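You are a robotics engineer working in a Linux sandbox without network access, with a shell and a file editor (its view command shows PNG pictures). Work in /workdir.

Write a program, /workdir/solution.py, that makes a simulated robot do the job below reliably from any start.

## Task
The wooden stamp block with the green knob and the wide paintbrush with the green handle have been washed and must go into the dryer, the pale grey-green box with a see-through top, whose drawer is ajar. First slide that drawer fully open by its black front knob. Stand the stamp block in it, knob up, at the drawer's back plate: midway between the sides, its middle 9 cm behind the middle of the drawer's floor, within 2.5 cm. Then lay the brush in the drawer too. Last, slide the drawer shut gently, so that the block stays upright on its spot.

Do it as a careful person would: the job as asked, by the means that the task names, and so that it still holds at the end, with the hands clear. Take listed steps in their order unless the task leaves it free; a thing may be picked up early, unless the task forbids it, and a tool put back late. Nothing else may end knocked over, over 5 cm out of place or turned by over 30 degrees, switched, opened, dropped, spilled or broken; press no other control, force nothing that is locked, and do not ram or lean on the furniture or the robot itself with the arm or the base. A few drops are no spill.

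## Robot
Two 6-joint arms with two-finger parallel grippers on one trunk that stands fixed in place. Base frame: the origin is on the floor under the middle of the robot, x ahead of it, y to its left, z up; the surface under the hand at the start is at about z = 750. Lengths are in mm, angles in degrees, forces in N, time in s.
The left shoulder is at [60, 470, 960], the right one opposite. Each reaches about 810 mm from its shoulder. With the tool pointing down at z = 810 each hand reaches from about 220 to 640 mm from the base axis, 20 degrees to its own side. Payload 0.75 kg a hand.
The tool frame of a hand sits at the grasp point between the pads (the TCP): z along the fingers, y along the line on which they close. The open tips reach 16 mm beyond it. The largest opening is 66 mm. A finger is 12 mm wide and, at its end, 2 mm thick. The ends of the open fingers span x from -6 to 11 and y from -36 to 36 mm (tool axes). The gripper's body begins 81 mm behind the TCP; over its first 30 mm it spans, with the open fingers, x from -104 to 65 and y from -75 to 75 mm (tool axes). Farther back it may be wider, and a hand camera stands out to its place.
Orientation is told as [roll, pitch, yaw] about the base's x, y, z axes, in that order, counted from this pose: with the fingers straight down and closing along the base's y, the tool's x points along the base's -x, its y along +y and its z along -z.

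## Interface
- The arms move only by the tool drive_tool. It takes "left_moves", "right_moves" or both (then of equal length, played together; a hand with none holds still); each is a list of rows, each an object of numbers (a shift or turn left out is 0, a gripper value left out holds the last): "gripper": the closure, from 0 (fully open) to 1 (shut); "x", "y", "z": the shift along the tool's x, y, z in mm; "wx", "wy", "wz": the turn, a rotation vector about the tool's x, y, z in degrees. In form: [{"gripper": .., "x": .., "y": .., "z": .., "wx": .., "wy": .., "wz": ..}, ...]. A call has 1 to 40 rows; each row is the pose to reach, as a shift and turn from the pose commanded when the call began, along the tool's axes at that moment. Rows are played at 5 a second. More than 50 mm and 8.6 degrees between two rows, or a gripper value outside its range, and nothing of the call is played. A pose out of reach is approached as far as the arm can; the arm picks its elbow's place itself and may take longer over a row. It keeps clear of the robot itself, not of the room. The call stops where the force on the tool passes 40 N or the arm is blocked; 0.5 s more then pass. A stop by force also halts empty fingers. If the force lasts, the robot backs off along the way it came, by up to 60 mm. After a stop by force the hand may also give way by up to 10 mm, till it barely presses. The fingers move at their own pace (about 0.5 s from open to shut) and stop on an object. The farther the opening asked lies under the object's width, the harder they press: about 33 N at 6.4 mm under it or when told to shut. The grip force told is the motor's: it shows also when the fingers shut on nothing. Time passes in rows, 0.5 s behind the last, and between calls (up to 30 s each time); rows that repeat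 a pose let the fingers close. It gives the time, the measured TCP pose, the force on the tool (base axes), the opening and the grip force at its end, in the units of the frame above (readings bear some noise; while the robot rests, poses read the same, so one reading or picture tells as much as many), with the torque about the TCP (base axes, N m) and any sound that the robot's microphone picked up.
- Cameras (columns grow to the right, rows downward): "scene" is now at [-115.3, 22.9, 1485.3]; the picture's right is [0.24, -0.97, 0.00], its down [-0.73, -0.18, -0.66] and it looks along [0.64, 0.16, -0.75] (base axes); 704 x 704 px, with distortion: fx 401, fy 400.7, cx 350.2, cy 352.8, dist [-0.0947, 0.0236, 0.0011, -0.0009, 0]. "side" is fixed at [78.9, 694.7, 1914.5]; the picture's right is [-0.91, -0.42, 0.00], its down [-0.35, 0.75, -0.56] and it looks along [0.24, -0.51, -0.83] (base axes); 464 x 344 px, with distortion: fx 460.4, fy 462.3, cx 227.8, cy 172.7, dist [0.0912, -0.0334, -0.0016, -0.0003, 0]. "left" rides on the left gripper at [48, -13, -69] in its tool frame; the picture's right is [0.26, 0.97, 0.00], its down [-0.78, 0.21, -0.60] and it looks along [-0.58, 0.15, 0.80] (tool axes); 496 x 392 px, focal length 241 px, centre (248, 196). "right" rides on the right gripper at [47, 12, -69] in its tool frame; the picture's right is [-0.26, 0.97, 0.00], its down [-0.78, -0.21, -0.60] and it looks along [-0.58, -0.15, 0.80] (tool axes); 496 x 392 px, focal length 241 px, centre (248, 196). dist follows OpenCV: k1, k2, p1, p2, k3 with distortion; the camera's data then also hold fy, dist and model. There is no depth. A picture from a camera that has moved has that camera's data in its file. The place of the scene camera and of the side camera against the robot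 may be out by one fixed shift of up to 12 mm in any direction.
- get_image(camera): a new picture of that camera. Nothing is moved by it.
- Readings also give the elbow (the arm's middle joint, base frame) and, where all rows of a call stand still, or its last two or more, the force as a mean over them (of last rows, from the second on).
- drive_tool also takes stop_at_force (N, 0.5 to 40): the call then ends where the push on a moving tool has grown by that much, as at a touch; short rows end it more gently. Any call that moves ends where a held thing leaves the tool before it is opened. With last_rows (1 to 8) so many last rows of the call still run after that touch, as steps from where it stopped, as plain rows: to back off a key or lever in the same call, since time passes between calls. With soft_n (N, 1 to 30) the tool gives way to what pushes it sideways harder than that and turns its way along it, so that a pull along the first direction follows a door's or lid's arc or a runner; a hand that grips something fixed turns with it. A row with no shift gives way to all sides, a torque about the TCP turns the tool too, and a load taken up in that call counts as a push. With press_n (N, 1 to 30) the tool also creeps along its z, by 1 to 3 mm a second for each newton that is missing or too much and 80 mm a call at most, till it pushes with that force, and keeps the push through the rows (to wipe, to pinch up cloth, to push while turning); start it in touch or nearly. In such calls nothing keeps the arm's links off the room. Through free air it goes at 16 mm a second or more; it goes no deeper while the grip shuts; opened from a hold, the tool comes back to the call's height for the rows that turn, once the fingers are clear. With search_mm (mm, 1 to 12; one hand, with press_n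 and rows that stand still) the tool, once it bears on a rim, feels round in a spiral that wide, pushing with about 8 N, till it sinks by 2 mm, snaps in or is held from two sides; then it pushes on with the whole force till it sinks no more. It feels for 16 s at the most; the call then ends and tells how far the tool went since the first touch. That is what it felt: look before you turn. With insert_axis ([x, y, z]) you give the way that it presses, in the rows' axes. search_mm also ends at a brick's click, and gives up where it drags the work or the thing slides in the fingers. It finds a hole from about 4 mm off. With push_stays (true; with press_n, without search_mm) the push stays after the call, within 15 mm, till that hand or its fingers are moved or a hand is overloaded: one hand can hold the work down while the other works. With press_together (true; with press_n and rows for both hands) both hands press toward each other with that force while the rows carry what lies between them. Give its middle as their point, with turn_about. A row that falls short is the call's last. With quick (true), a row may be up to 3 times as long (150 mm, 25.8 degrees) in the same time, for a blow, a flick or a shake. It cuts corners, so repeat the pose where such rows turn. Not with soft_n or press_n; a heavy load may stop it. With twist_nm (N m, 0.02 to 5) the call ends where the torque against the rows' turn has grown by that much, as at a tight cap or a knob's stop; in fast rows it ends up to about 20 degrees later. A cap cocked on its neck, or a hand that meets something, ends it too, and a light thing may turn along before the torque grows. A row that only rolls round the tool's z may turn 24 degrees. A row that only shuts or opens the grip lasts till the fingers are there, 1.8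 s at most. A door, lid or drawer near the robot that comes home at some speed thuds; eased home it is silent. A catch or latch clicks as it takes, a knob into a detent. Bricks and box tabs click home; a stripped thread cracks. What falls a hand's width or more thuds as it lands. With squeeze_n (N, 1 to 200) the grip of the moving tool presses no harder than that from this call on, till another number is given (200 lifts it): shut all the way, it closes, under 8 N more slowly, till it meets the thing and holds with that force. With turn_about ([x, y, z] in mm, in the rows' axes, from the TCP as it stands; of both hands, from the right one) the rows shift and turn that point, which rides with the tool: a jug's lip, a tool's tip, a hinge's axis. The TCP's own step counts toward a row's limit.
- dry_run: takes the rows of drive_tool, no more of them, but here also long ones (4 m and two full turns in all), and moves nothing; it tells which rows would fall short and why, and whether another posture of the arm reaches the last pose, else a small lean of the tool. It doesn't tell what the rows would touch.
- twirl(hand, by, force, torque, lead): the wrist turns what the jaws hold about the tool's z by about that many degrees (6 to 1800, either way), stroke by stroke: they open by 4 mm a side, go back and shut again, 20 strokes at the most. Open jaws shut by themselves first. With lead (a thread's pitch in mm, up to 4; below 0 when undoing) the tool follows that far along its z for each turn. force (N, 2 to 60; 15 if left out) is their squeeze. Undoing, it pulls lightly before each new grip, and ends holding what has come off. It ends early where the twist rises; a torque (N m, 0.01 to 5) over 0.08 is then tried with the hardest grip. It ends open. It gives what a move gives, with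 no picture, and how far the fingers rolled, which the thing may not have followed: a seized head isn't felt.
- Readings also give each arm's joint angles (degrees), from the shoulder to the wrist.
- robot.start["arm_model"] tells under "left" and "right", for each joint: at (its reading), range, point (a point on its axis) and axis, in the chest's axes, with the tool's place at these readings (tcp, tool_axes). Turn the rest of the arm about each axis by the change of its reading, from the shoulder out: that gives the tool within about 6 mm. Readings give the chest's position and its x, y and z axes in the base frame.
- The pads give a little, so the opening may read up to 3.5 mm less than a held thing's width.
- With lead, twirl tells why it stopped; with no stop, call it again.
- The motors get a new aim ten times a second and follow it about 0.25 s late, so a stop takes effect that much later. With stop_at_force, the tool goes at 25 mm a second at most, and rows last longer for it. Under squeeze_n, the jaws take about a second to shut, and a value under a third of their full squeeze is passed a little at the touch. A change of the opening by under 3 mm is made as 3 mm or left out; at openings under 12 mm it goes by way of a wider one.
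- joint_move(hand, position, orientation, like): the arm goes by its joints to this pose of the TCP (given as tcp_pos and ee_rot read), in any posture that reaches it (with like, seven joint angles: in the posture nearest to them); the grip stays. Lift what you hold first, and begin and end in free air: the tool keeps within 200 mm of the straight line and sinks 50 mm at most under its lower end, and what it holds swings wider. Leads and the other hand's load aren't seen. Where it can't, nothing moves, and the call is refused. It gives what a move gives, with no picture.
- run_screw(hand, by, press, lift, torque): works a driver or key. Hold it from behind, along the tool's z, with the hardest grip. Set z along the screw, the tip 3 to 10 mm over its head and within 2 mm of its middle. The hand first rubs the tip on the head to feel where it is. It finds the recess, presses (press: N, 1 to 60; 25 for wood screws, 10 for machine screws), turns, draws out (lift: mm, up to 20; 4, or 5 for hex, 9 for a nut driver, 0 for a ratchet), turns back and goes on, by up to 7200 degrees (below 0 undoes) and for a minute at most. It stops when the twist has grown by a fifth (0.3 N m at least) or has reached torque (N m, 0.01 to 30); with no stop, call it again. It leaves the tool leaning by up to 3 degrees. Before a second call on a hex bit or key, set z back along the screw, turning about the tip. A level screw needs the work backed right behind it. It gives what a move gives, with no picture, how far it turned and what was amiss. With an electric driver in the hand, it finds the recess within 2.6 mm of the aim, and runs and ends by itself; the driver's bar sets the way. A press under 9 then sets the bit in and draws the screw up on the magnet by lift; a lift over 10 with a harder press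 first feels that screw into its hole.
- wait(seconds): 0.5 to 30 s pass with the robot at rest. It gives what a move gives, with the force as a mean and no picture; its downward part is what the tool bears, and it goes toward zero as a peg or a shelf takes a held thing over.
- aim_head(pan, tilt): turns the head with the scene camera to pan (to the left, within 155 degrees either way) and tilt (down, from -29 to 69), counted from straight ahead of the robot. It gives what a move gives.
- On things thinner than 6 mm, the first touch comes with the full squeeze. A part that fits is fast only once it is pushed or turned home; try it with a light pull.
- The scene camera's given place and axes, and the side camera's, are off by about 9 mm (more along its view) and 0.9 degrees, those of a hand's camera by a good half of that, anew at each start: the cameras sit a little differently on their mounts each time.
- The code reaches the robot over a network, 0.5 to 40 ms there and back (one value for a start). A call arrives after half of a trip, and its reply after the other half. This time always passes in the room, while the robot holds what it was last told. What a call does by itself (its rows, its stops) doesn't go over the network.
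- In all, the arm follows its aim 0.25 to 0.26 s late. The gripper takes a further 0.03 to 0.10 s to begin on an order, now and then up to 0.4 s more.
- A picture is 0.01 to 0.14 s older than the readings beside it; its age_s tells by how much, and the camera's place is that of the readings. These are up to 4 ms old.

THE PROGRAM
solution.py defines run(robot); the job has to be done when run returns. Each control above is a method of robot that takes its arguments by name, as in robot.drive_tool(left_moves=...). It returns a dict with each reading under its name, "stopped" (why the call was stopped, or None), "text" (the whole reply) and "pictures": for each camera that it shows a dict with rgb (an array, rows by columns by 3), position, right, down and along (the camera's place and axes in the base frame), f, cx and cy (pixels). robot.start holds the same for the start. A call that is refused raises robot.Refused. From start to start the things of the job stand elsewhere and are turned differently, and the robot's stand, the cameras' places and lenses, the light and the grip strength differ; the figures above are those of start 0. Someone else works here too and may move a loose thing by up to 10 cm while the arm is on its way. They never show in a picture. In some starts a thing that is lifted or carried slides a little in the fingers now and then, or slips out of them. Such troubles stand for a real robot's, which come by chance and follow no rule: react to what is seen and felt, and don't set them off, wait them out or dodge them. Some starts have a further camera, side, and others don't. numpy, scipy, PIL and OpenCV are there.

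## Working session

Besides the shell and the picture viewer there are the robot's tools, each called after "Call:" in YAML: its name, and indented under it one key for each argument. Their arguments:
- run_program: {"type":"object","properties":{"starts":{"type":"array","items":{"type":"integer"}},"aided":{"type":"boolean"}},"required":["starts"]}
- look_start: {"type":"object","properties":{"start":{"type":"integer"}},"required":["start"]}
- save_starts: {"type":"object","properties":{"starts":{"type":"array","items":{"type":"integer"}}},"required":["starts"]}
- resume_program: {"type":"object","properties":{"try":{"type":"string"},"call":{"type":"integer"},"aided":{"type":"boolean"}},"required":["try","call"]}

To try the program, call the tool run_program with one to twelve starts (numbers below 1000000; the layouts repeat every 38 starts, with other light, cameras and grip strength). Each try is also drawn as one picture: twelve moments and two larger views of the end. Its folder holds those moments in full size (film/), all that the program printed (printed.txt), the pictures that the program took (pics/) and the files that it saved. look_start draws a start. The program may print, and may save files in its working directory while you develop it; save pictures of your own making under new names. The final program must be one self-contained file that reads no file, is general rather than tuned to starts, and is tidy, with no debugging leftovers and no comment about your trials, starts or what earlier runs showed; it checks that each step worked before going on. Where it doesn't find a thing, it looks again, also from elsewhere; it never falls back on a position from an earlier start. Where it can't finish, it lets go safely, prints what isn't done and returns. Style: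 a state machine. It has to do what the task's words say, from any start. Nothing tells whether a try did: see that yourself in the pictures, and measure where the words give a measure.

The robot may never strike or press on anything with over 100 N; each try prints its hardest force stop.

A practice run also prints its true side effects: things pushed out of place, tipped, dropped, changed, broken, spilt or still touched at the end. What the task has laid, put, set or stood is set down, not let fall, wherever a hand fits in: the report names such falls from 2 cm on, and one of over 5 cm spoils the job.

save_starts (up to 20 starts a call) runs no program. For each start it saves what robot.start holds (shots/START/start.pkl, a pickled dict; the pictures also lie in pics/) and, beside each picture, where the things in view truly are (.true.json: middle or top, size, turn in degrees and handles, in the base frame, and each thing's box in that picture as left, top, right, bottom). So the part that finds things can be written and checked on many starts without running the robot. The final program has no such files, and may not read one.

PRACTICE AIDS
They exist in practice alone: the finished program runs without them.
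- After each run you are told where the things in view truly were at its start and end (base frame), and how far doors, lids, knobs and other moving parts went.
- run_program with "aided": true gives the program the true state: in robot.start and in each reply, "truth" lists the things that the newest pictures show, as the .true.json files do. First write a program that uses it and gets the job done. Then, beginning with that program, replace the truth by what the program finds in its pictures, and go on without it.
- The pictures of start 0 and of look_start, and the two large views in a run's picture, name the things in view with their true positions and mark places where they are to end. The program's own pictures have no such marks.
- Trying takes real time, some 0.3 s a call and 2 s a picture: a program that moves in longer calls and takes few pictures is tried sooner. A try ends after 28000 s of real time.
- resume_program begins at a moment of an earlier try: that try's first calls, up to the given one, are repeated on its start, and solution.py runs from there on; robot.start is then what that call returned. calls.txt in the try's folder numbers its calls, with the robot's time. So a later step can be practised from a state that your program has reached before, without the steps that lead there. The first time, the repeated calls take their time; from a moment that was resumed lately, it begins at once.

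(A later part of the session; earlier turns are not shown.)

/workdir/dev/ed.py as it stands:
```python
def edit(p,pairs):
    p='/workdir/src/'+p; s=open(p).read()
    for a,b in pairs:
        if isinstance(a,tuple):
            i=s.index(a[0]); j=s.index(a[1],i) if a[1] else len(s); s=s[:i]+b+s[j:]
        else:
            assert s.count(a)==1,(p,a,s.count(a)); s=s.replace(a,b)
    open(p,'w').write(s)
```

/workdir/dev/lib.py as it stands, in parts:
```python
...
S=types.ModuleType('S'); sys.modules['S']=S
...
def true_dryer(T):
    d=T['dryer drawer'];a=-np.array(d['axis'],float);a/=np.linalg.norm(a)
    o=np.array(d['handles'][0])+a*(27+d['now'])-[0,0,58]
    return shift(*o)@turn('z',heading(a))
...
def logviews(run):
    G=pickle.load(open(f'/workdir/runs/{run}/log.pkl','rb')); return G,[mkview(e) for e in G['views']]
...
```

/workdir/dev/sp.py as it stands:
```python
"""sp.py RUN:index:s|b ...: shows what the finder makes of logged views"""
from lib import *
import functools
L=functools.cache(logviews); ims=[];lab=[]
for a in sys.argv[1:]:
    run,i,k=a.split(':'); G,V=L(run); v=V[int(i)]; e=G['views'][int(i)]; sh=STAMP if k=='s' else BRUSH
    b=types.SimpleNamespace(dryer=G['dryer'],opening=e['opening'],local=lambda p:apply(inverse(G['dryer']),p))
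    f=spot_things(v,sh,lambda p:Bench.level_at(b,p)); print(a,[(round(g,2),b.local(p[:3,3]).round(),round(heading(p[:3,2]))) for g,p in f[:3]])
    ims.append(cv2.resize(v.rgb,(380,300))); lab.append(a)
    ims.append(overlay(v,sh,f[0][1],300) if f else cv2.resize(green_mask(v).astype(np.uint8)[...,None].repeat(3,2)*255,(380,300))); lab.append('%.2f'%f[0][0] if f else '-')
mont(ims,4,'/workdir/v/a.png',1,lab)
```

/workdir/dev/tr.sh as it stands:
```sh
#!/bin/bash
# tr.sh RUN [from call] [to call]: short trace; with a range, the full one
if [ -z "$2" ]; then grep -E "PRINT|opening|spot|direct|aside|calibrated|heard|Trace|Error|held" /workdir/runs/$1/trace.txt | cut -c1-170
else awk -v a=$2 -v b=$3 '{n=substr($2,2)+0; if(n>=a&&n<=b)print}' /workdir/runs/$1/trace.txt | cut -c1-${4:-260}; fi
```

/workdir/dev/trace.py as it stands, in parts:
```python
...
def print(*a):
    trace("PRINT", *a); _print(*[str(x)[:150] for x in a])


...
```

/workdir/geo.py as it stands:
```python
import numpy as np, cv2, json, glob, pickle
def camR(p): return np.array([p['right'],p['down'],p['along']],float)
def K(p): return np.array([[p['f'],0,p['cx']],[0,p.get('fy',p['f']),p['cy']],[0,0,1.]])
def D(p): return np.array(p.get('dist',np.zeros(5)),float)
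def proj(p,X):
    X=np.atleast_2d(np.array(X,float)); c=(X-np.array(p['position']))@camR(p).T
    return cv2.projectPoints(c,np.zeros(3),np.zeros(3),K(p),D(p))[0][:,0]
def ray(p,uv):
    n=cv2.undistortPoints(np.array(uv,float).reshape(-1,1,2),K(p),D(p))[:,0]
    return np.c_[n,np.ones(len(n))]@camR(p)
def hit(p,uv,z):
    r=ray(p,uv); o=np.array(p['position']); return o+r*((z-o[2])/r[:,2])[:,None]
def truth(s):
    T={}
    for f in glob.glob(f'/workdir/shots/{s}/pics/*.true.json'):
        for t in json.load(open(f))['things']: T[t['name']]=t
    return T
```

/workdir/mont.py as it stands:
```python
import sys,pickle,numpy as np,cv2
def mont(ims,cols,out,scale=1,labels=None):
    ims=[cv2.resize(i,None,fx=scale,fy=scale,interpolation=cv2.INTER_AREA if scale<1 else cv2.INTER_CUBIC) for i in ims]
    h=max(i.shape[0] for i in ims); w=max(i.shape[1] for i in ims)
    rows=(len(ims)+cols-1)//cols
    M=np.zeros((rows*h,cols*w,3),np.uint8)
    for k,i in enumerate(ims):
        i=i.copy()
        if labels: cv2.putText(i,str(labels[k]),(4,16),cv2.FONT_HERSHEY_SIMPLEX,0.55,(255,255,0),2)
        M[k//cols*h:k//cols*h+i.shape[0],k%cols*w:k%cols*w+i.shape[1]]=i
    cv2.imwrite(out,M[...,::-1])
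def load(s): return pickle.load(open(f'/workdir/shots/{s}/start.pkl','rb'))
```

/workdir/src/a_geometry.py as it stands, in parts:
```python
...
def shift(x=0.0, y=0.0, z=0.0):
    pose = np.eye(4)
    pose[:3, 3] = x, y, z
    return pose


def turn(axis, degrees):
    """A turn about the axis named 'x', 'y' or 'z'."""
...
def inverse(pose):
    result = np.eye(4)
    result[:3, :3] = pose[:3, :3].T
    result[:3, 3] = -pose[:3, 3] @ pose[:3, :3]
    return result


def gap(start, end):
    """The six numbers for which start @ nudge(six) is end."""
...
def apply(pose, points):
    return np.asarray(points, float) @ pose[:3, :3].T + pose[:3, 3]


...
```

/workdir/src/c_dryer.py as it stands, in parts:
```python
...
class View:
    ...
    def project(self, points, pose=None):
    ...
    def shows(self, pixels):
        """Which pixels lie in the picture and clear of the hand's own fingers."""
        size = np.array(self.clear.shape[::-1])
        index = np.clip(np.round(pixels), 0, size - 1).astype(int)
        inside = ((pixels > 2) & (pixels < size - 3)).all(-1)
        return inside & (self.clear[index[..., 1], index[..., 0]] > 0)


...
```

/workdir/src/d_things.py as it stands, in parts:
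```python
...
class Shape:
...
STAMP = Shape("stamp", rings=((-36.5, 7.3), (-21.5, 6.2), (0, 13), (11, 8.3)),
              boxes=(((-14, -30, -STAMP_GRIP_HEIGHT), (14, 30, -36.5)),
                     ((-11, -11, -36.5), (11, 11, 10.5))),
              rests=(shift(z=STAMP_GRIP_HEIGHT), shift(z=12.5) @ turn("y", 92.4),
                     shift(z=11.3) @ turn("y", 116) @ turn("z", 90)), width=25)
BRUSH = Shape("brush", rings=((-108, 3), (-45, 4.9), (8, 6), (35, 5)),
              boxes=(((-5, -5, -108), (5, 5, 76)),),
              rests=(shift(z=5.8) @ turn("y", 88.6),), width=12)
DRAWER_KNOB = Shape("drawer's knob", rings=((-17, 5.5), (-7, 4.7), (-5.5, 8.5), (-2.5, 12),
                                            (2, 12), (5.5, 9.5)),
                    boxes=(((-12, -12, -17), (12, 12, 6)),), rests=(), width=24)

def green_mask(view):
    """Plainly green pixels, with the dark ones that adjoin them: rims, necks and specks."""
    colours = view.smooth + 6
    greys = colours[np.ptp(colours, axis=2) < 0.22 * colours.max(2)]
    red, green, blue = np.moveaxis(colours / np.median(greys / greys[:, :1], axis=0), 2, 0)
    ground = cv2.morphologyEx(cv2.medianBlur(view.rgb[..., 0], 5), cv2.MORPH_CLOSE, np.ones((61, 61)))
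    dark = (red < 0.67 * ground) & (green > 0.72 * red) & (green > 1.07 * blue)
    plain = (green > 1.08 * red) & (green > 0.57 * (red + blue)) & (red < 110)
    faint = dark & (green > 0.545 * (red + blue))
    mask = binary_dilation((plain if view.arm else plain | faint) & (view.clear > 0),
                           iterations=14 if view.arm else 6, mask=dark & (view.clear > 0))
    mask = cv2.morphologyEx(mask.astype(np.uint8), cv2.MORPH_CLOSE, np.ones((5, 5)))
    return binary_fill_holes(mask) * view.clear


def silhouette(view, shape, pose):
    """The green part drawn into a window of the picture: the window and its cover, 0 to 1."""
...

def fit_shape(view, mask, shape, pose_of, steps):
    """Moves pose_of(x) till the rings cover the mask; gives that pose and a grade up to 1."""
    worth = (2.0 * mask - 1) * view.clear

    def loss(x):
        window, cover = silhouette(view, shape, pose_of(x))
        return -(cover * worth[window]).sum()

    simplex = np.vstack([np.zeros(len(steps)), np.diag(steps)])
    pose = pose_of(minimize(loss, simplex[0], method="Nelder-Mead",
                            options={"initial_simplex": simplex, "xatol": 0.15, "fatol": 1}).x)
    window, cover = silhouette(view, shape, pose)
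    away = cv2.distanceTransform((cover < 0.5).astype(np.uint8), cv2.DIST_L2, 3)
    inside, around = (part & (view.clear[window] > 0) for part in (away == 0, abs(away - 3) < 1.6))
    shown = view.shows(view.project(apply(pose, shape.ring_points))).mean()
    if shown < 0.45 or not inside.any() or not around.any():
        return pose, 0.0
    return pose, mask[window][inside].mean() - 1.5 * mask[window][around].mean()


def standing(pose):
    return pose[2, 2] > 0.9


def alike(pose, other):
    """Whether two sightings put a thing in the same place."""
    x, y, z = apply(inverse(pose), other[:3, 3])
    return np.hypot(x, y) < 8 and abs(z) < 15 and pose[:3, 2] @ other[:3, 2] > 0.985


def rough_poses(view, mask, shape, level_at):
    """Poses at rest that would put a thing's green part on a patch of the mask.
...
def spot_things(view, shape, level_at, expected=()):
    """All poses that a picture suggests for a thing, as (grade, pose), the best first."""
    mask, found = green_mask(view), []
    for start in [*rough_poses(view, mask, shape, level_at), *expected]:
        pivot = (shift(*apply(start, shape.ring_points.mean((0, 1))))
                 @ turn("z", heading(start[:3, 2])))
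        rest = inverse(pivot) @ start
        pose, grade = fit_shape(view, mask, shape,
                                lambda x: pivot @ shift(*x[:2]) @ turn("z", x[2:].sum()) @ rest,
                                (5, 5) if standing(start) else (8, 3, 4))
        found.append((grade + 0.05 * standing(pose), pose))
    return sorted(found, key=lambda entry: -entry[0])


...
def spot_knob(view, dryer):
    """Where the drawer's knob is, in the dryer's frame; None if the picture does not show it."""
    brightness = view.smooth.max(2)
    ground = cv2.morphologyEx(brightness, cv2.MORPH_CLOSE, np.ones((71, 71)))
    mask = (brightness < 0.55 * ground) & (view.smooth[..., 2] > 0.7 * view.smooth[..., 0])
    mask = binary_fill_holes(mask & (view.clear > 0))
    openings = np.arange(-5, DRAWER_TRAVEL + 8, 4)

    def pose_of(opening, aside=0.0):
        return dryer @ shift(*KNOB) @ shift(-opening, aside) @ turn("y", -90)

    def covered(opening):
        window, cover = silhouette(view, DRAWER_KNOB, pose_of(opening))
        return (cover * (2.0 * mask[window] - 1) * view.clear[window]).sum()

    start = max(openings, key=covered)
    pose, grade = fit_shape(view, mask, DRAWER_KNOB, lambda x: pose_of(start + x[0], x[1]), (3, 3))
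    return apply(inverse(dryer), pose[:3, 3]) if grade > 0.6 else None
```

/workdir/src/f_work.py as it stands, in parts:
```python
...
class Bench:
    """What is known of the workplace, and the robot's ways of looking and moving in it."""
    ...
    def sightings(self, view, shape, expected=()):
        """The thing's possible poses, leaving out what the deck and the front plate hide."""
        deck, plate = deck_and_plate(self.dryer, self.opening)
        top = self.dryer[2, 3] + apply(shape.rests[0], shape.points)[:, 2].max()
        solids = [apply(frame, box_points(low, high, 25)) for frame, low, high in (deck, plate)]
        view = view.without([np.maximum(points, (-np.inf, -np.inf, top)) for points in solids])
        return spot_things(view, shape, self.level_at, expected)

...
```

```bash
cd /workdir && dev/tr.sh 009_start6 44 54 110 | grep -E "look|grades|spot"; echo; dev/tr.sh 009_start12 16 84 150 | grep -vE "ENTER|line err|  l " | head -70
```

```text
 104.1 c44  PICK_UP     look 12 left
 104.1 c44  PICK_UP        grades [0.6, 0.6, 0.52, 0.47]
 104.1 c44  PICK_UP     spot stamp [-324.2  -10.2   55.5] up1.00 hx172 hz0 [248.7 174.5 806.1]
 105.9 c46  PICK_UP     look 13 left
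 105.9 c46  PICK_UP        grades [0.48, 0.42, 0.41, 0.37]
 105.9 c46  PICK_UP     spot stamp False False
 117.4 c49  STAND_STAMP look 14 left
 119.4 c51  STAND_STAMP look 15 left
 119.4 c51  STAND_STAMP    grades [1.03, 1.02, 0.34, 0.34]
 119.4 c51  STAND_STAMP spot stamp [-326.5  -10.    55.5] up1.00 hx-179 hz0 [246.5 174.6 806.1]
 131.7 c54  PICK_UP     look 16 left
 131.7 c54  PICK_UP        grades [0.66, 0.65, 0.46, 0.37]
 131.7 c54  PICK_UP     spot stamp [-324.8   -9.8   55.5] up1.00 hx172 hz0 [248.1 174.8 806.1]

  38.0 c17  CLEAR_WAY   look 6 left
  38.0 c17  CLEAR_WAY      grades [0.93, 0.91, 0.55]
  38.0 c17  CLEAR_WAY   spot brush [-327.7 -272.7    5.8] up0.02 hx88 hz88 [379.3 113.4 755.4]
  43.3 c19  CLEAR_WAY   look 7 scene
  43.3 c19  CLEAR_WAY      grades [0.84, 0.83, 0.75, 0.7]
  45.1 c20  CLEAR_WAY     aim_head 
  45.1 c21  CLEAR_WAY   look 8 scene
  45.1 c21  CLEAR_WAY      grades [0.89, 0.84, 0.83, 0.77]
  54.3 c24  CLEAR_WAY   look 9 left
  54.3 c24  CLEAR_WAY      grades [0.0]
  54.3 c24  CLEAR_WAY   spot stamp False False
  56.9 c26  CLEAR_WAY   look 10 left
  56.9 c26  CLEAR_WAY      grades [0.0, 0.0, 0.0, 0.0]
  56.9 c26  CLEAR_WAY   spot stamp False False
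  60.6 c28  CLEAR_WAY   look 11 left
  60.6 c28  CLEAR_WAY      grades [0.53, 0.51, 0.5, 0.48]
  60.6 c28  CLEAR_WAY   spot stamp False False
  63.1 c30  CLEAR_WAY   look 12 left
  63.1 c30  CLEAR_WAY      grades [0.48, 0.47, 0.46, 0.46]
  63.1 c30  CLEAR_WAY   spot stamp [-327.1 -281.3   12.5] up-0.04 hx87 hz-93 [385.8 107.6 762.1]
  74.1 c33  OPEN_DRAWER look 13 left
  74.1 c33  OPEN_DRAWER opening 49.8
  88.8 c40  OPEN_DRAWER opening 202.8
  95.1 c45  OPEN_DRAWER look 14 left
  95.1 c45  OPEN_DRAWER opening 200.4
  95.1 c45  OPEN_DRAWER PRINT Could not slide the drawer open: it stands 200 mm open
  96.7 c47  OPEN_DRAWER look 15 left
  96.7 c47  OPEN_DRAWER opening 200.4
 106.0 c54  OPEN_DRAWER opening 203.9
 112.3 c59  OPEN_DRAWER look 16 left
 112.3 c59  OPEN_DRAWER opening 201.6
 112.3 c59  OPEN_DRAWER PRINT Could not slide the drawer open: it stands 202 mm open
 113.6 c61  OPEN_DRAWER look 17 left
 113.6 c61  OPEN_DRAWER opening 201.2
 121.8 c67  OPEN_DRAWER opening 202.7
 127.2 c72  OPEN_DRAWER look 18 left
 127.2 c72  OPEN_DRAWER opening 202.2
 128.6 c74  STAND_STAMP look 19 left
 128.6 c74  STAND_STAMP opening 202.0
 131.5 c76  STAND_STAMP look 20 left
 131.5 c76  STAND_STAMP    grades [0.47, 0.45, 0.44, 0.44]
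 131.5 c76  STAND_STAMP spot stamp False False
 134.1 c78  STAND_STAMP look 21 left
 134.1 c78  STAND_STAMP    grades [0.48, 0.43, 0.43, 0.43]
 134.1 c78  STAND_STAMP spot stamp [-328.5 -290.5   12.5] up-0.04 hx91 hz-89 [391.3 100.2 762.1]
 134.1 c78  STAND_STAMP direct inf 0s None
 168.6 c80  STAND_STAMP look 22 scene
 168.6 c80  STAND_STAMP aside inf 37s None
 168.6 c80  STAND_STAMP PRINT Could not stand the stamp at the back plate: no hand can take the stamp where it lies
 177.1 c82  STAND_STAMP look 23 left
 177.1 c82  STAND_STAMP opening 201.4
 180.3 c84  STAND_STAMP look 24 left
 180.3 c84  STAND_STAMP    grades [0.45, 0.43, 0.43, 0.42]
 180.3 c84  STAND_STAMP spot stamp False False
```

```bash
cd /workdir && dev/tr.sh 009_start12 84 125 150 | grep -E "look|grades|spot|PRINT|direct|aside" | tail -22; python3 dev/sp.py 009_start6:12:s 009_start6:13:s 009_start12:7:s 009_start12:11:s 009_start12:14:s 009_start12:9:s
```

```text
 268.7 c106 STAND_STAMP look 33 left
 268.7 c106 STAND_STAMP    grades [0.95, 0.94, 0.33, 0.29]
 268.7 c106 STAND_STAMP spot stamp [-337.1  -19.4   55.5] up1.00 hx-178 hz0 [194.  286.3 805.1]
 268.7 c106 STAND_STAMP direct 72.3 1s [-19.   -0.   72.5] up1.00 hx12 hz0
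 305.8 c108 STAND_STAMP look 34 scene
 305.8 c108 STAND_STAMP aside 11.3 38s ('left', '[-220.  -300.    55.5] up1.00 hx0 hz0')
 317.5 c111 PICK_UP     look 35 left
 317.5 c111 PICK_UP        grades [0.37, 0.37, 0.34, 0.33]
 317.5 c111 PICK_UP     spot stamp False False
 317.5 c111 PICK_UP     PRINT Could not pick a thing up: the stamp is no longer there
 330.1 c114 STAND_STAMP look 36 left
 332.7 c116 STAND_STAMP look 37 left
 332.7 c116 STAND_STAMP    grades [0.98, 0.97, 0.32, 0.26]
 332.7 c116 STAND_STAMP spot stamp [-336.8  -19.2   55.5] up1.00 hx-177 hz0 [194.  286.6 805.1]
 332.7 c116 STAND_STAMP direct 76.4 1s [-19.   -0.   72.5] up1.00 hx12 hz0
 369.9 c118 STAND_STAMP look 38 scene
 369.9 c118 STAND_STAMP aside 11.7 36s ('left', '[-220.  -300.    55.5] up1.00 hx0 hz0')
 381.3 c121 PICK_UP     look 39 left
 381.3 c121 PICK_UP        grades [0.26, 0.26, 0.24, 0.23]
 381.3 c121 PICK_UP     spot stamp False False
 381.3 c121 PICK_UP     PRINT Could not pick a thing up: the stamp is no longer there
 393.8 c124 STAND_STAMP look 40 left
009_start6:12:s [(np.float64(0.6), array([-325.,  -10.,   56.]), 0), (np.float64(0.52), array([-361.,  -18.,   12.]), 25), (np.float64(0.47), array([-361.,  -18.,   11.]), 29)]
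009_start6:13:s [(np.float64(0.48), array([-374.,  -25.,   11.]), -60), (np.float64(0.42), array([-327.,  -11.,   56.]), 0), (np.float64(0.37), array([-374.,  -23.,   12.]), -31)]
009_start12:7:s [(np.float64(0.84), array([-355., -753.,   12.]), 76), (np.float64(0.83), array([-357., -755.,   11.]), 45), (np.float64(0.75), array([-369., -760.,   11.]), -64)]
009_start12:11:s [(np.float64(0.58), array([-352.,   20.,   11.]), 147), (np.float64(0.53), array([-327., -280.,   12.]), -48), (np.float64(0.51), array([-327., -275.,   11.]), -54)]
009_start12:14:s []
009_start12:9:s [(np.float64(0.55), array([-351.,  -12.,   56.]), 0), (np.float64(0.35), array([-382.,   -2.,   11.]), 54), (np.float64(0.28), array([-412.,   -5.,   12.]), -124)]
```

View /workdir/v/a.png

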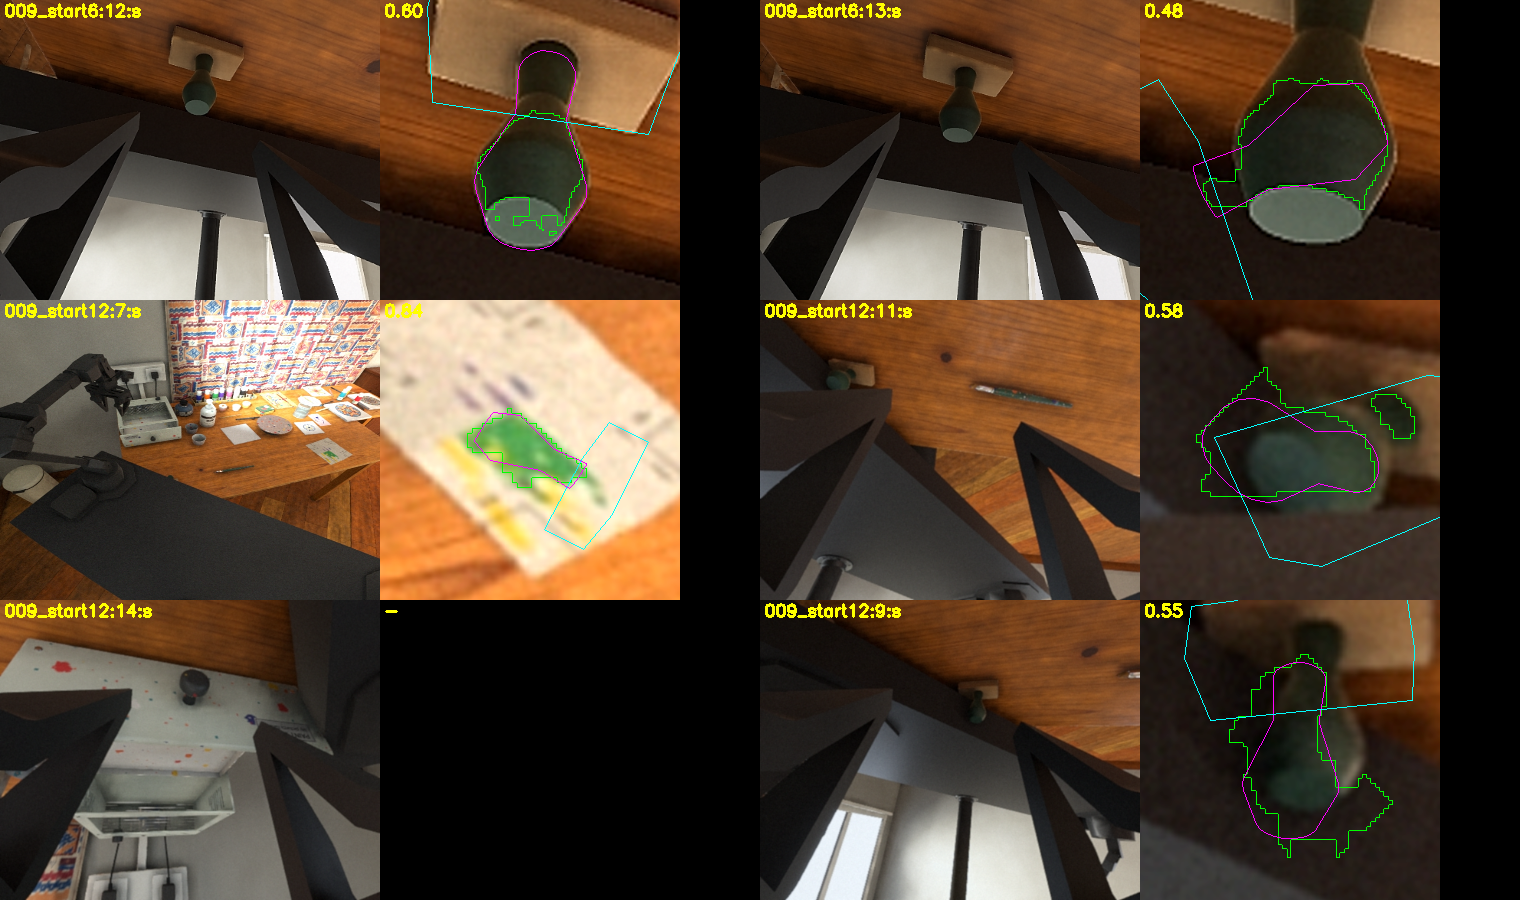

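```bash
cd /workdir && python3 - <<'EOF'
import sys; sys.path.insert(0,'dev')
from ed import edit
edit('d_things.py',[
(("def fit_shape(","def standing("),'''def best_cover(view, worth, shape, pose_of, steps, start=0.0):
    """The x for which the rings at pose_of(x) cover the most worth."""
    def loss(x):
        window, cover = silhouette(view, shape, pose_of(x))
        return -(cover * worth[window]).sum()

    simplex = start + np.vstack([np.zeros(len(steps)), np.diag(steps)])
    return minimize(loss, simplex[0], method="Nelder-Mead",
                    options={"initial_simplex": simplex, "xatol": 0.2, "fatol": 1}).x


def outline_worth(view, image, blur):
    """Summed over a patch: the length of its outline along which the image rises inward."""
    image = cv2.GaussianBlur(image, (0, 0), blur)
    slopes = np.array(np.gradient(image))
    inward = slopes / np.sqrt((slopes ** 2).sum(0) + (FAINT_STEP / blur) ** 2) * view.clear
    return -np.gradient(inward[0], axis=0) - np.gradient(inward[1], axis=1)


class Fitter:
    """Fits shapes to the patches of a mask, then to the edges of an image that is high on them."""

    def __init__(self, view, mask, image):
        self.view, self.mask = view, mask
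        self.area = (2.0 * mask - 1) * view.clear
        self.coarse, self.fine = (outline_worth(view, image, blur) for blur in (3.0, 1.0))

    def fit(self, shape, pose_of, steps):
        """The best pose_of(x), and the share of its outline that the picture bears out."""
        view, steps = self.view, np.array(steps, float)
        x = best_cover(view, self.area + 6 * self.coarse, shape, pose_of, steps)
        pose = pose_of(best_cover(view, self.fine + self.area / 20, shape, pose_of, steps / 4, x))
        window, cover = silhouette(view, shape, pose)
        if view.shows(view.project(apply(pose, shape.ring_points))).mean() < 0.45:
            return pose, 0.0
        length = (np.hypot(*np.gradient(cover)) * view.clear[window]).sum()
        filled = (cover * self.mask[window]).sum() / ((cover * view.clear[window]).sum() + 1)
        return pose, (cover * self.fine[window]).sum() / (length + 1) * min(1, filled / 0.4)


'''),
('''    mask, found = green_mask(view), []
    for start in [*rough_poses(view, mask, shape, level_at), *expected]:''','''    red, green, _ = np.moveaxis(np.log(view.rgb + np.float32(12)), 2, 0)
    fitter, found = Fitter(view, green_mask(view), GREEN_W * green - red), []
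    for start in [*rough_poses(view, fitter.mask, shape, level_at), *expected]:'''),
('''        pose, grade = fit_shape(view, mask, shape,
                                lambda x: pivot @ shift(*x[:2]) @ turn("z", x[2:].sum()) @ rest,
                                (5, 5) if standing(start) else (8, 3, 4))
''','''        pose, grade = fitter.fit(shape, lambda x: pivot @ shift(*x[:2]) @ turn("z", x[2:].sum()) @ rest,
                                 (5, 5) if standing(start) else (8, 3, 4))
'''),
('''    pose, grade = fit_shape(view, mask, DRAWER_KNOB, lambda x: pose_of(start + x[0], x[1]), (3, 3))
''','''    pose, grade = Fitter(view, mask, -np.log(brightness + 12)).fit(
        DRAWER_KNOB, lambda x: pose_of(start + x[0], x[1]), (3, 3))
'''),
("def green_mask(","FAINT_STEP, GREEN_W = 0.025, 0.8\n\n\ndef green_mask("),
])
EOF
cat > dev/grade.py <<'EOF'
"""grade.py: right/wrong grades on logged hand views taken before a thing was moved"""
from lib import *
import functools, multiprocessing as mp
def cases(runs):
    for run in runs:
        G,V=logviews(run); s=int(run.split('start')[1])%38; T=truth(s); M=G['dryer']@inverse(true_dryer(T))
        c=T['rubber stamp']; P={STAMP:M@shift(*c['centre'][:2],750)@turn('z',c['yaw']+90)@STAMP.rests[0]}
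        c=T['wide brush']; P[BRUSH]=M@shift(*c['centre'][:2],750)@turn('z',c['yaw'])@shift(16)@BRUSH.rests[0]
        seen=[]
        for i,(v,e) in enumerate(zip(V,G['views'])):
            if not v.arm or e['held'] or i<6: continue
            if any(np.linalg.norm(gap(v.pose,q))<8 for q in seen): continue
            seen.append(v.pose)
            for sh in (STAMP,BRUSH):
                known=[P[sh]]+[x['poses'][sh.name] for x in G['views'][i:i+2] if sh.name in x['poses'] and (run,sh.name)!=('009_start12','stamp')]
                yield run,i,sh.name,known,v,e['opening'],G['dryer']
def one(c):
    run,i,name,known,v,op,D=c; sh=STAMP if name=='stamp' else BRUSH
    b=Bench.__new__(Bench); b.opening=op; b.survey=types.SimpleNamespace(dryer=lambda:D)
    q=v.project(apply(known[-1],sh.ring_points)); vis=v.shows(q).mean()
    f=b.sightings(v,sh,known[-1:] if vis>.5 else [])
    right=[(g,p) for g,p in f if any(alike(k,p) for k in known)]; wrong=[g for g,p in f if not any(alike(k,p) for k in known)]
    return run,i,name,vis,np.linalg.norm(v.pose[:3,3]-known[-1][:3,3]),right[0][0] if right else 0,wrong[0] if wrong else 0
if __name__=='__main__':
    if os.environ.get('P'): exec(os.environ['P'],S.__dict__)
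    runs=sys.argv[1:] or ['007_start0','007_start15','009_start6','009_start12','009_start2','009_start35','009_start27']
    with mp.Pool(2) as p: R=p.map(one,list(cases(runs)),4)
    for name in ('stamp','brush'):
        r=[x for x in R if x[2]==name]; good=[x for x in r if x[3]>.9 and x[4]<270]
        print(name,len(good),'right',np.percentile([x[5] for x in good],[0,5,10,25,50,75]),'wrong',np.percentile([x[6] for x in r],[50,75,90,95,100]))
        print('  low:',[f"{x[0]}:{x[1]} {x[5]:.2f}/{x[6]:.2f}" for x in sorted(good,key=lambda x:x[5]-x[6])[:7]])
        print('  high wrong:',[f"{x[0]}:{x[1]} {x[5]:.2f}/{x[6]:.2f} d{x[4]:.0f}" for x in sorted(r,key=lambda x:-x[6])[:6]])
EOF
export OMP_NUM_THREADS=1 OPENBLAS_NUM_THREADS=1; time python3 dev/grade.py
```

```text
stamp 44 right [0.   0.   0.26 0.91 0.96 0.97] wrong [0.54 0.64 0.82 0.93 0.99]
  low: ['009_start2:19 0.00/0.97', '009_start2:21 0.00/0.97', '009_start2:53 0.00/0.96', '009_start2:22 0.00/0.93', '009_start12:10 0.05/0.00', '007_start0:70 0.96/0.85', '009_start6:13 0.76/0.60']
  high wrong: ['009_start2:31 0.00/0.99 d439', '009_start2:34 0.00/0.99 d461', '009_start2:19 0.00/0.97 d221', '009_start2:21 0.00/0.97 d152', '009_start2:53 0.00/0.96 d219', '009_start27:7 0.99/0.93 d308']
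brush 33 right [0.   0.   0.   0.66 0.9  0.92] wrong [0.53 0.84 0.87 0.88 0.91]
  low: ['007_start0:24 0.00/0.84', '007_start0:23 0.00/0.81', '007_start0:28 0.00/0.00', '007_start0:36 0.00/0.00', '007_start15:38 0.00/0.00', '009_start35:42 0.00/0.00', '009_start27:33 0.00/0.00']
  high wrong: ['009_start27:7 0.94/0.91 d333', '007_start0:13 0.00/0.91 d281', '009_start2:46 0.95/0.90 d243', '009_start2:36 0.95/0.89 d165', '009_start2:29 0.93/0.89 d236', '009_start2:40 0.94/0.88 d163']
real	0m19.636s
user	0m33.858s
sys	0m2.038s
```

```bash
cd /workdir && ls && wc -l src/*.py dev/*.py && cat src/a_geometry.py src/b_arm.py
```

```text
ba0.py
build.py
cal.pkl
dev
fit0.py
geo.py
kin.py
lib0.py
mont.py
pics
runs
shots
solution.py
src
start0
summ.py
t1.py
t2.py
t3.py
t4.py
t5.py
t6.py
t7.py
t8.py
t9.py
v
  102 src/a_geometry.py
  198 src/b_arm.py
  307 src/c_dryer.py
  193 src/d_things.py
  134 src/e_room.py
  371 src/f_work.py
  231 src/g_job.py
    8 dev/ed.py
   32 dev/grade.py
   12 dev/lag.py
   55 dev/lib.py
   22 dev/log.py
    5 dev/m.py
   28 dev/plan.py
   57 dev/probe1.py
   25 dev/s1.py
    9 dev/s2.py
   45 dev/s3.py
    4 dev/s4.py
   11 dev/s5.py
   14 dev/s6.py
    5 dev/s7.py
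   19 dev/s8.py
   11 dev/s9.py
   11 dev/sp.py
    4 dev/t1.py
   89 dev/trace.py
 2002 total
import copy
import enum
import functools
import itertools
from dataclasses import dataclass

import cv2
import numpy as np
from scipy.ndimage import binary_dilation, binary_fill_holes, map_coordinates
from scipy.optimize import minimize


class Setback(Exception):
    """A step did not work; the state machine decides whether to try it again."""


# ---------------------------------------------------------------- geometry

UP = np.array([0.0, 0.0, 1.0])
TOOL_DOWN = np.diag([-1.0, 1.0, -1.0, 1.0])


def shift(x=0.0, y=0.0, z=0.0):
    pose = np.eye(4)
    pose[:3, 3] = x, y, z
    return pose


def turn(axis, degrees):
    """A turn about the axis named 'x', 'y' or 'z'."""
    i, j = {"x": (1, 2), "y": (2, 0), "z": (0, 1)}[axis]
    cos, sin = np.cos(np.radians(degrees)), np.sin(np.radians(degrees))
    pose = np.eye(4)
    pose[i, i], pose[i, j], pose[j, i], pose[j, j] = cos, -sin, sin, cos
    return pose


def nudge(six):
    """The pose made of a shift (first three numbers) and a rotation vector."""
    pose = shift(*six[:3])
    pose[:3, :3] = cv2.Rodrigues(np.radians(np.array(six[3:], float)))[0]
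    return pose


def inverse(pose):
    result = np.eye(4)
    result[:3, :3] = pose[:3, :3].T
    result[:3, 3] = -pose[:3, 3] @ pose[:3, :3]
    return result


def gap(start, end):
    """The six numbers for which start @ nudge(six) is end."""
    step = inverse(start) @ end
    r = step[:3, :3]
    axis = np.array([r[2, 1] - r[1, 2], r[0, 2] - r[2, 0], r[1, 0] - r[0, 1]]) / 2
    angle = np.arctan2(np.linalg.norm(axis), (np.trace(r) - 1) / 2)
    return np.r_[step[:3, 3], unit(axis) * np.degrees(angle)]


def apply(pose, points):
    return np.asarray(points, float) @ pose[:3, :3].T + pose[:3, 3]


def unit(vectors):
    return vectors / (np.linalg.norm(vectors, axis=-1, keepdims=True) + 1e-12)


def heading(vector):
    return np.degrees(np.arctan2(vector[1], vector[0]))


def wrap(degrees, period=360):
    return (degrees + period / 2) % period - period / 2


def raised(pose, height):
    return shift(z=height) @ pose


def hand_pose(position, yaw, lean=0.0):
    """Fingers down, closing square to the heading yaw, tips leaning toward it."""
    return shift(*position) @ turn("z", yaw) @ turn("y", -lean) @ TOOL_DOWN


def solve(residuals, guess, soft=np.inf, rounds=4):
    """Gauss-Newton on residuals(x) -> (misfits, priors); misfits beyond soft count ever less.

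    Returns x, the misfits and the information matrix.
    """
    x = np.array(guess, float)
    for _ in range(rounds):
        misfits, priors = residuals(x)
        values = np.r_[misfits, priors]
        slopes = np.array([np.concatenate(residuals(x + 0.01 * e)) - values
                           for e in np.eye(len(x))]) / 0.01
        weights = np.r_[1 / (1 + (misfits / soft) ** 2), np.ones(len(priors))]
        information = (slopes * weights) @ slopes.T
        x -= np.linalg.solve(information + 1e-9 * np.eye(len(x)), (slopes * weights) @ values)
    return x, residuals(x)[0], information


# ---------------------------------------------------------------- the arms

UPPER_ARM = (59.5, 0.0, 300.0)
FOREARM = 300.0
WRIST_TO_TCP = 199.7
FINGER_TIP = 16.0
FULL_OPENING = 66.0
JOINT_LOW = np.array([-165, -90, 16, -165, 12, -168])
JOINT_HIGH = np.array([165, 67, 165, 165, 120, 168])
HAND_CAMERAS = {
    "left": ((47.6, -12.5, -69.5), (0.256, 0.967, 0.0), (-0.577, 0.153, 0.802)),
    "right": ((47.6, 12.5, -70.0), (-0.256, 0.967, 0.0), (-0.577, -0.153, 0.802)),
}


def camera_pose(position, right, along):
    along = unit(np.array(along, float))
    down = unit(np.cross(along, right))
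    pose = shift(*position)
    pose[:3, :3] = np.c_[np.cross(down, along), down, along]
    return pose


def finger_edges(width, backs):
    """Points so far behind the tips, by finger and by edge: inner back, inner front,
    outer front, outer back (the front is the camera's side)."""
    backs = np.array(backs, float)
    rear, front = -0.3 - 0.34 * backs, 9.45 + 0.214 * backs
    inner, outer = width / 2 - 0.3 + 0.09 * backs, width / 2 + 1.4 + 0.405 * backs
    return np.array([[np.c_[x, side * y, FINGER_TIP - backs]
                      for x, y in ((rear, inner), (front, inner), (front, outer), (rear, outer))]
                     for side in (1, -1)])


class Arm:
    """One arm. Its poses are true ones: the survey keeps the joints' offsets up to date."""

    def __init__(self, robot, side):
        self.robot, self.side = robot, side
        self.mirror = 1 if side == "right" else -1
        self.shoulder = (np.array(robot.start["chest position"])
                         + robot.start["arm_model"][side]["point"][1])
        self.offsets = np.zeros(6)
        self.mount = camera_pose(*HAND_CAMERAS[side])
        self.take(robot.start)
        self.aim, self.aim_known = self.read, False

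    def take(self, reply):
        self.read = np.delete(reply[self.side + "_joint angles"], 2)
        self.width = reply[self.side + "_width"]
        self.force = np.array(reply[self.side + "_ft_force"])
        self.clicked = "click" in str(reply.get("heard"))

    @property
    def joints(self):
        return self.read + self.offsets

    @property
    def pose(self):
        return self.forward(self.joints)

    def forward(self, joints):
        waist, shoulder, elbow, twist, wrist, roll = joints
        return (shift(*self.shoulder) @ turn("z", self.mirror * waist) @ turn("y", shoulder)
                @ shift(*UPPER_ARM) @ turn("y", elbow - 90) @ shift(FOREARM)
                @ turn("x", self.mirror * twist) @ turn("y", wrist)
                @ turn("x", self.mirror * roll) @ shift(WRIST_TO_TCP) @ turn("y", 90))

    def joints_for(self, pose):
        """The elbow-up joint angles for a pose, whatever their range; None if too far."""
        wrist = pose[:3, 3] - WRIST_TO_TCP * pose[:3, 2] - self.shoulder
        upper, span = np.linalg.norm(UPPER_ARM), np.linalg.norm(wrist)
        if not 100 < span < upper + FOREARM - 1:
            return None
        rise = np.arcsin(wrist[2] / span)
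        at_shoulder = np.arccos((upper ** 2 + span ** 2 - FOREARM ** 2) / (2 * upper * span))
        at_wrist = np.arccos((FOREARM ** 2 + span ** 2 - upper ** 2) / (2 * FOREARM * span))
        waist, dip = heading(wrist), np.degrees(at_wrist - rise)
        shoulder = np.degrees(np.arctan2(UPPER_ARM[2], UPPER_ARM[0]) - rise - at_shoulder)
        r = turn("y", -dip) @ turn("z", -waist) @ pose @ turn("y", -90)
        twist, bend, roll = np.degrees([np.arctan2(r[1, 0], -r[2, 0]),
                                        np.arccos(np.clip(r[0, 0], -1, 1)),
                                        np.arctan2(r[0, 1], r[0, 2])])
        return np.array([self.mirror * waist, shoulder, dip - shoulder + 90,
                         self.mirror * twist, bend, self.mirror * roll])

    def spare(self, pose):
        """How many degrees the tightest joint has left at a pose; below 0 out of reach."""
        joints = self.joints_for(pose)
        if joints is None:
            return -90.0
        read = joints - self.offsets
        return min((read - JOINT_LOW).min(), (JOINT_HIGH - read).min())

    def friction_band(self, read):
        """By how much the joints trail their aim when they have been rising and falling."""
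        reach = np.hypot(*(apply(self.forward(read), (0, 0, -120)) - self.shoulder)[:2])
        return (np.array([-0.15, 0.0012 * reach - 0.3, -0.1, -0.15, -0.25, -0.2]),
                np.array([0.15, 0.0053 * reach, 0.85, 0.15, 0.25, 0.2]))

    def follow(self, path):
        """Runs through true joint angles, aiming ahead of each joint by its friction."""
        lag, before, aims = self.read - self.aim, self.read, []
        felt = lag if np.abs(path[-1] - self.joints).max() < 2.5 else np.zeros(6)
        for read in np.array(path) - self.offsets:
            rising, falling = self.friction_band(read)
            lag = np.clip(lag - 3 * (read - before),
                          np.minimum(rising, felt), np.maximum(falling, felt))
            last = aims[-1] if aims else self.aim
            step = gap(self.forward(last), self.forward(read - lag))
            parts = 1 + int(max(np.linalg.norm(step[:3]) / 44, np.linalg.norm(step[3:]) / 7.5))
            aims.extend(np.linspace(last, read - lag, parts + 1)[1:])
            before = read
        while aims:
            start, rows = self.forward(self.aim), []
            while aims and len(rows) < 40:
                if np.linalg.norm(gap(start, self.forward(aims[0]))[3:]) > 150:
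                    break
                self.aim = aims.pop(0)
                rows.append(row_to(start, self.forward(self.aim)))
            self.play(rows)

    def play(self, rows, **options):
        reply = self.robot.drive_tool(**{self.side + "_moves": rows}, **options)
        self.take(reply)
        short = any("out of reach" in key for key in reply)
        if reply["stopped"] or short:
            self.aim, self.aim_known = self.read, False
            raise Setback(f"the {self.side} arm stopped: {reply['stopped'] or 'out of reach'}")

    def renew_aim(self):
        """Rows count from the commanded pose, which only an absolute move makes known."""
        pose = self.forward(self.aim) @ TOOL_DOWN
        angles = np.degrees([np.arctan2(pose[2, 1], pose[2, 2]), -np.arcsin(pose[2, 0]),
                             np.arctan2(pose[1, 0], pose[0, 0])])
        self.take(self.robot.joint_move(hand=self.side, position=pose[:3, 3].tolist(),
                                        orientation=angles.tolist(),
                                        like=np.insert(self.read, 2, 0).tolist()))
        self.aim_known = True

    def line(self, target, pace=25.0):
        """A straight move that eases in and out; pace is its longest row in mm."""
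        start = self.pose
        six = gap(start, target)
        rows = 1.5 * max(np.linalg.norm(six[:3]) / pace, np.linalg.norm(six[3:]) / (pace / 4))
        path = [self.joints_for(start @ nudge(six * part)) for part in eased(rows)]
        if any(joints is None for joints in path):
            raise Setback(f"the {self.side} hand cannot reach that far")
        self.follow(path)

    def sweep(self, target, hop=0.0, pace=35.0):
        """A move by the joints that eases in and out."""
        end = self.joints_for(target)
        rows = 1.5 * max(np.linalg.norm(target[:3, 3] - self.pose[:3, 3]) / pace,
                         np.abs(end - self.joints).max() / (pace / 5)) + 20 * hop / pace
        self.follow(arc(self.joints, end, hop, eased(rows)))

    def settle(self, target):
        """Takes up what friction has left of a move."""
        for _ in range(3):
            if np.linalg.norm(self.pose[:3, 3] - target[:3, 3]) < 2.5:
                break
            self.line(target, 6)

    def feel(self, targets):
        """Goes through targets, a short step apart, till it is held back or hears a catch take."""
        way, force = unit(targets[-1][:3, 3] - targets[0][:3, 3]), self.force
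        for target in targets:
            self.line(target, 3)
            behind, push = way @ (target - self.pose)[:3, 3], way @ (force - self.force)
            if self.clicked or behind + max(0, push) / 3 > 4.5:
                return

    def relax(self):
        """Stops pressing, so that the hand stays put when it lets go."""
        aim = self.read - np.clip(self.read - self.aim, *self.friction_band(self.read))
        self.play([row_to(self.forward(self.aim), self.forward(aim))])
        self.aim = aim

    def grip(self, width, rows=3, **options):
        self.play([{"gripper": 1 - width / FULL_OPENING}] * rows, **options)


def row_to(start, end):
    return dict(zip(("x", "y", "z", "wx", "wy", "wz"), gap(start, end).tolist()))


def arc(start, end, hop, parts):
    """Joint angles along a move in which the shoulder lifts the hand by hop degrees."""
    lift = np.outer(np.sqrt(np.abs(np.sin(np.pi * parts))), (0, -hop, 0, 0, 0, 0))
    return start + np.outer(parts, end - start) + lift


def eased(rows):
    t = np.linspace(0, 1, max(2, int(np.ceil(rows))) + 1)[1:]
    return t * t * (3 - 2 * t)
```

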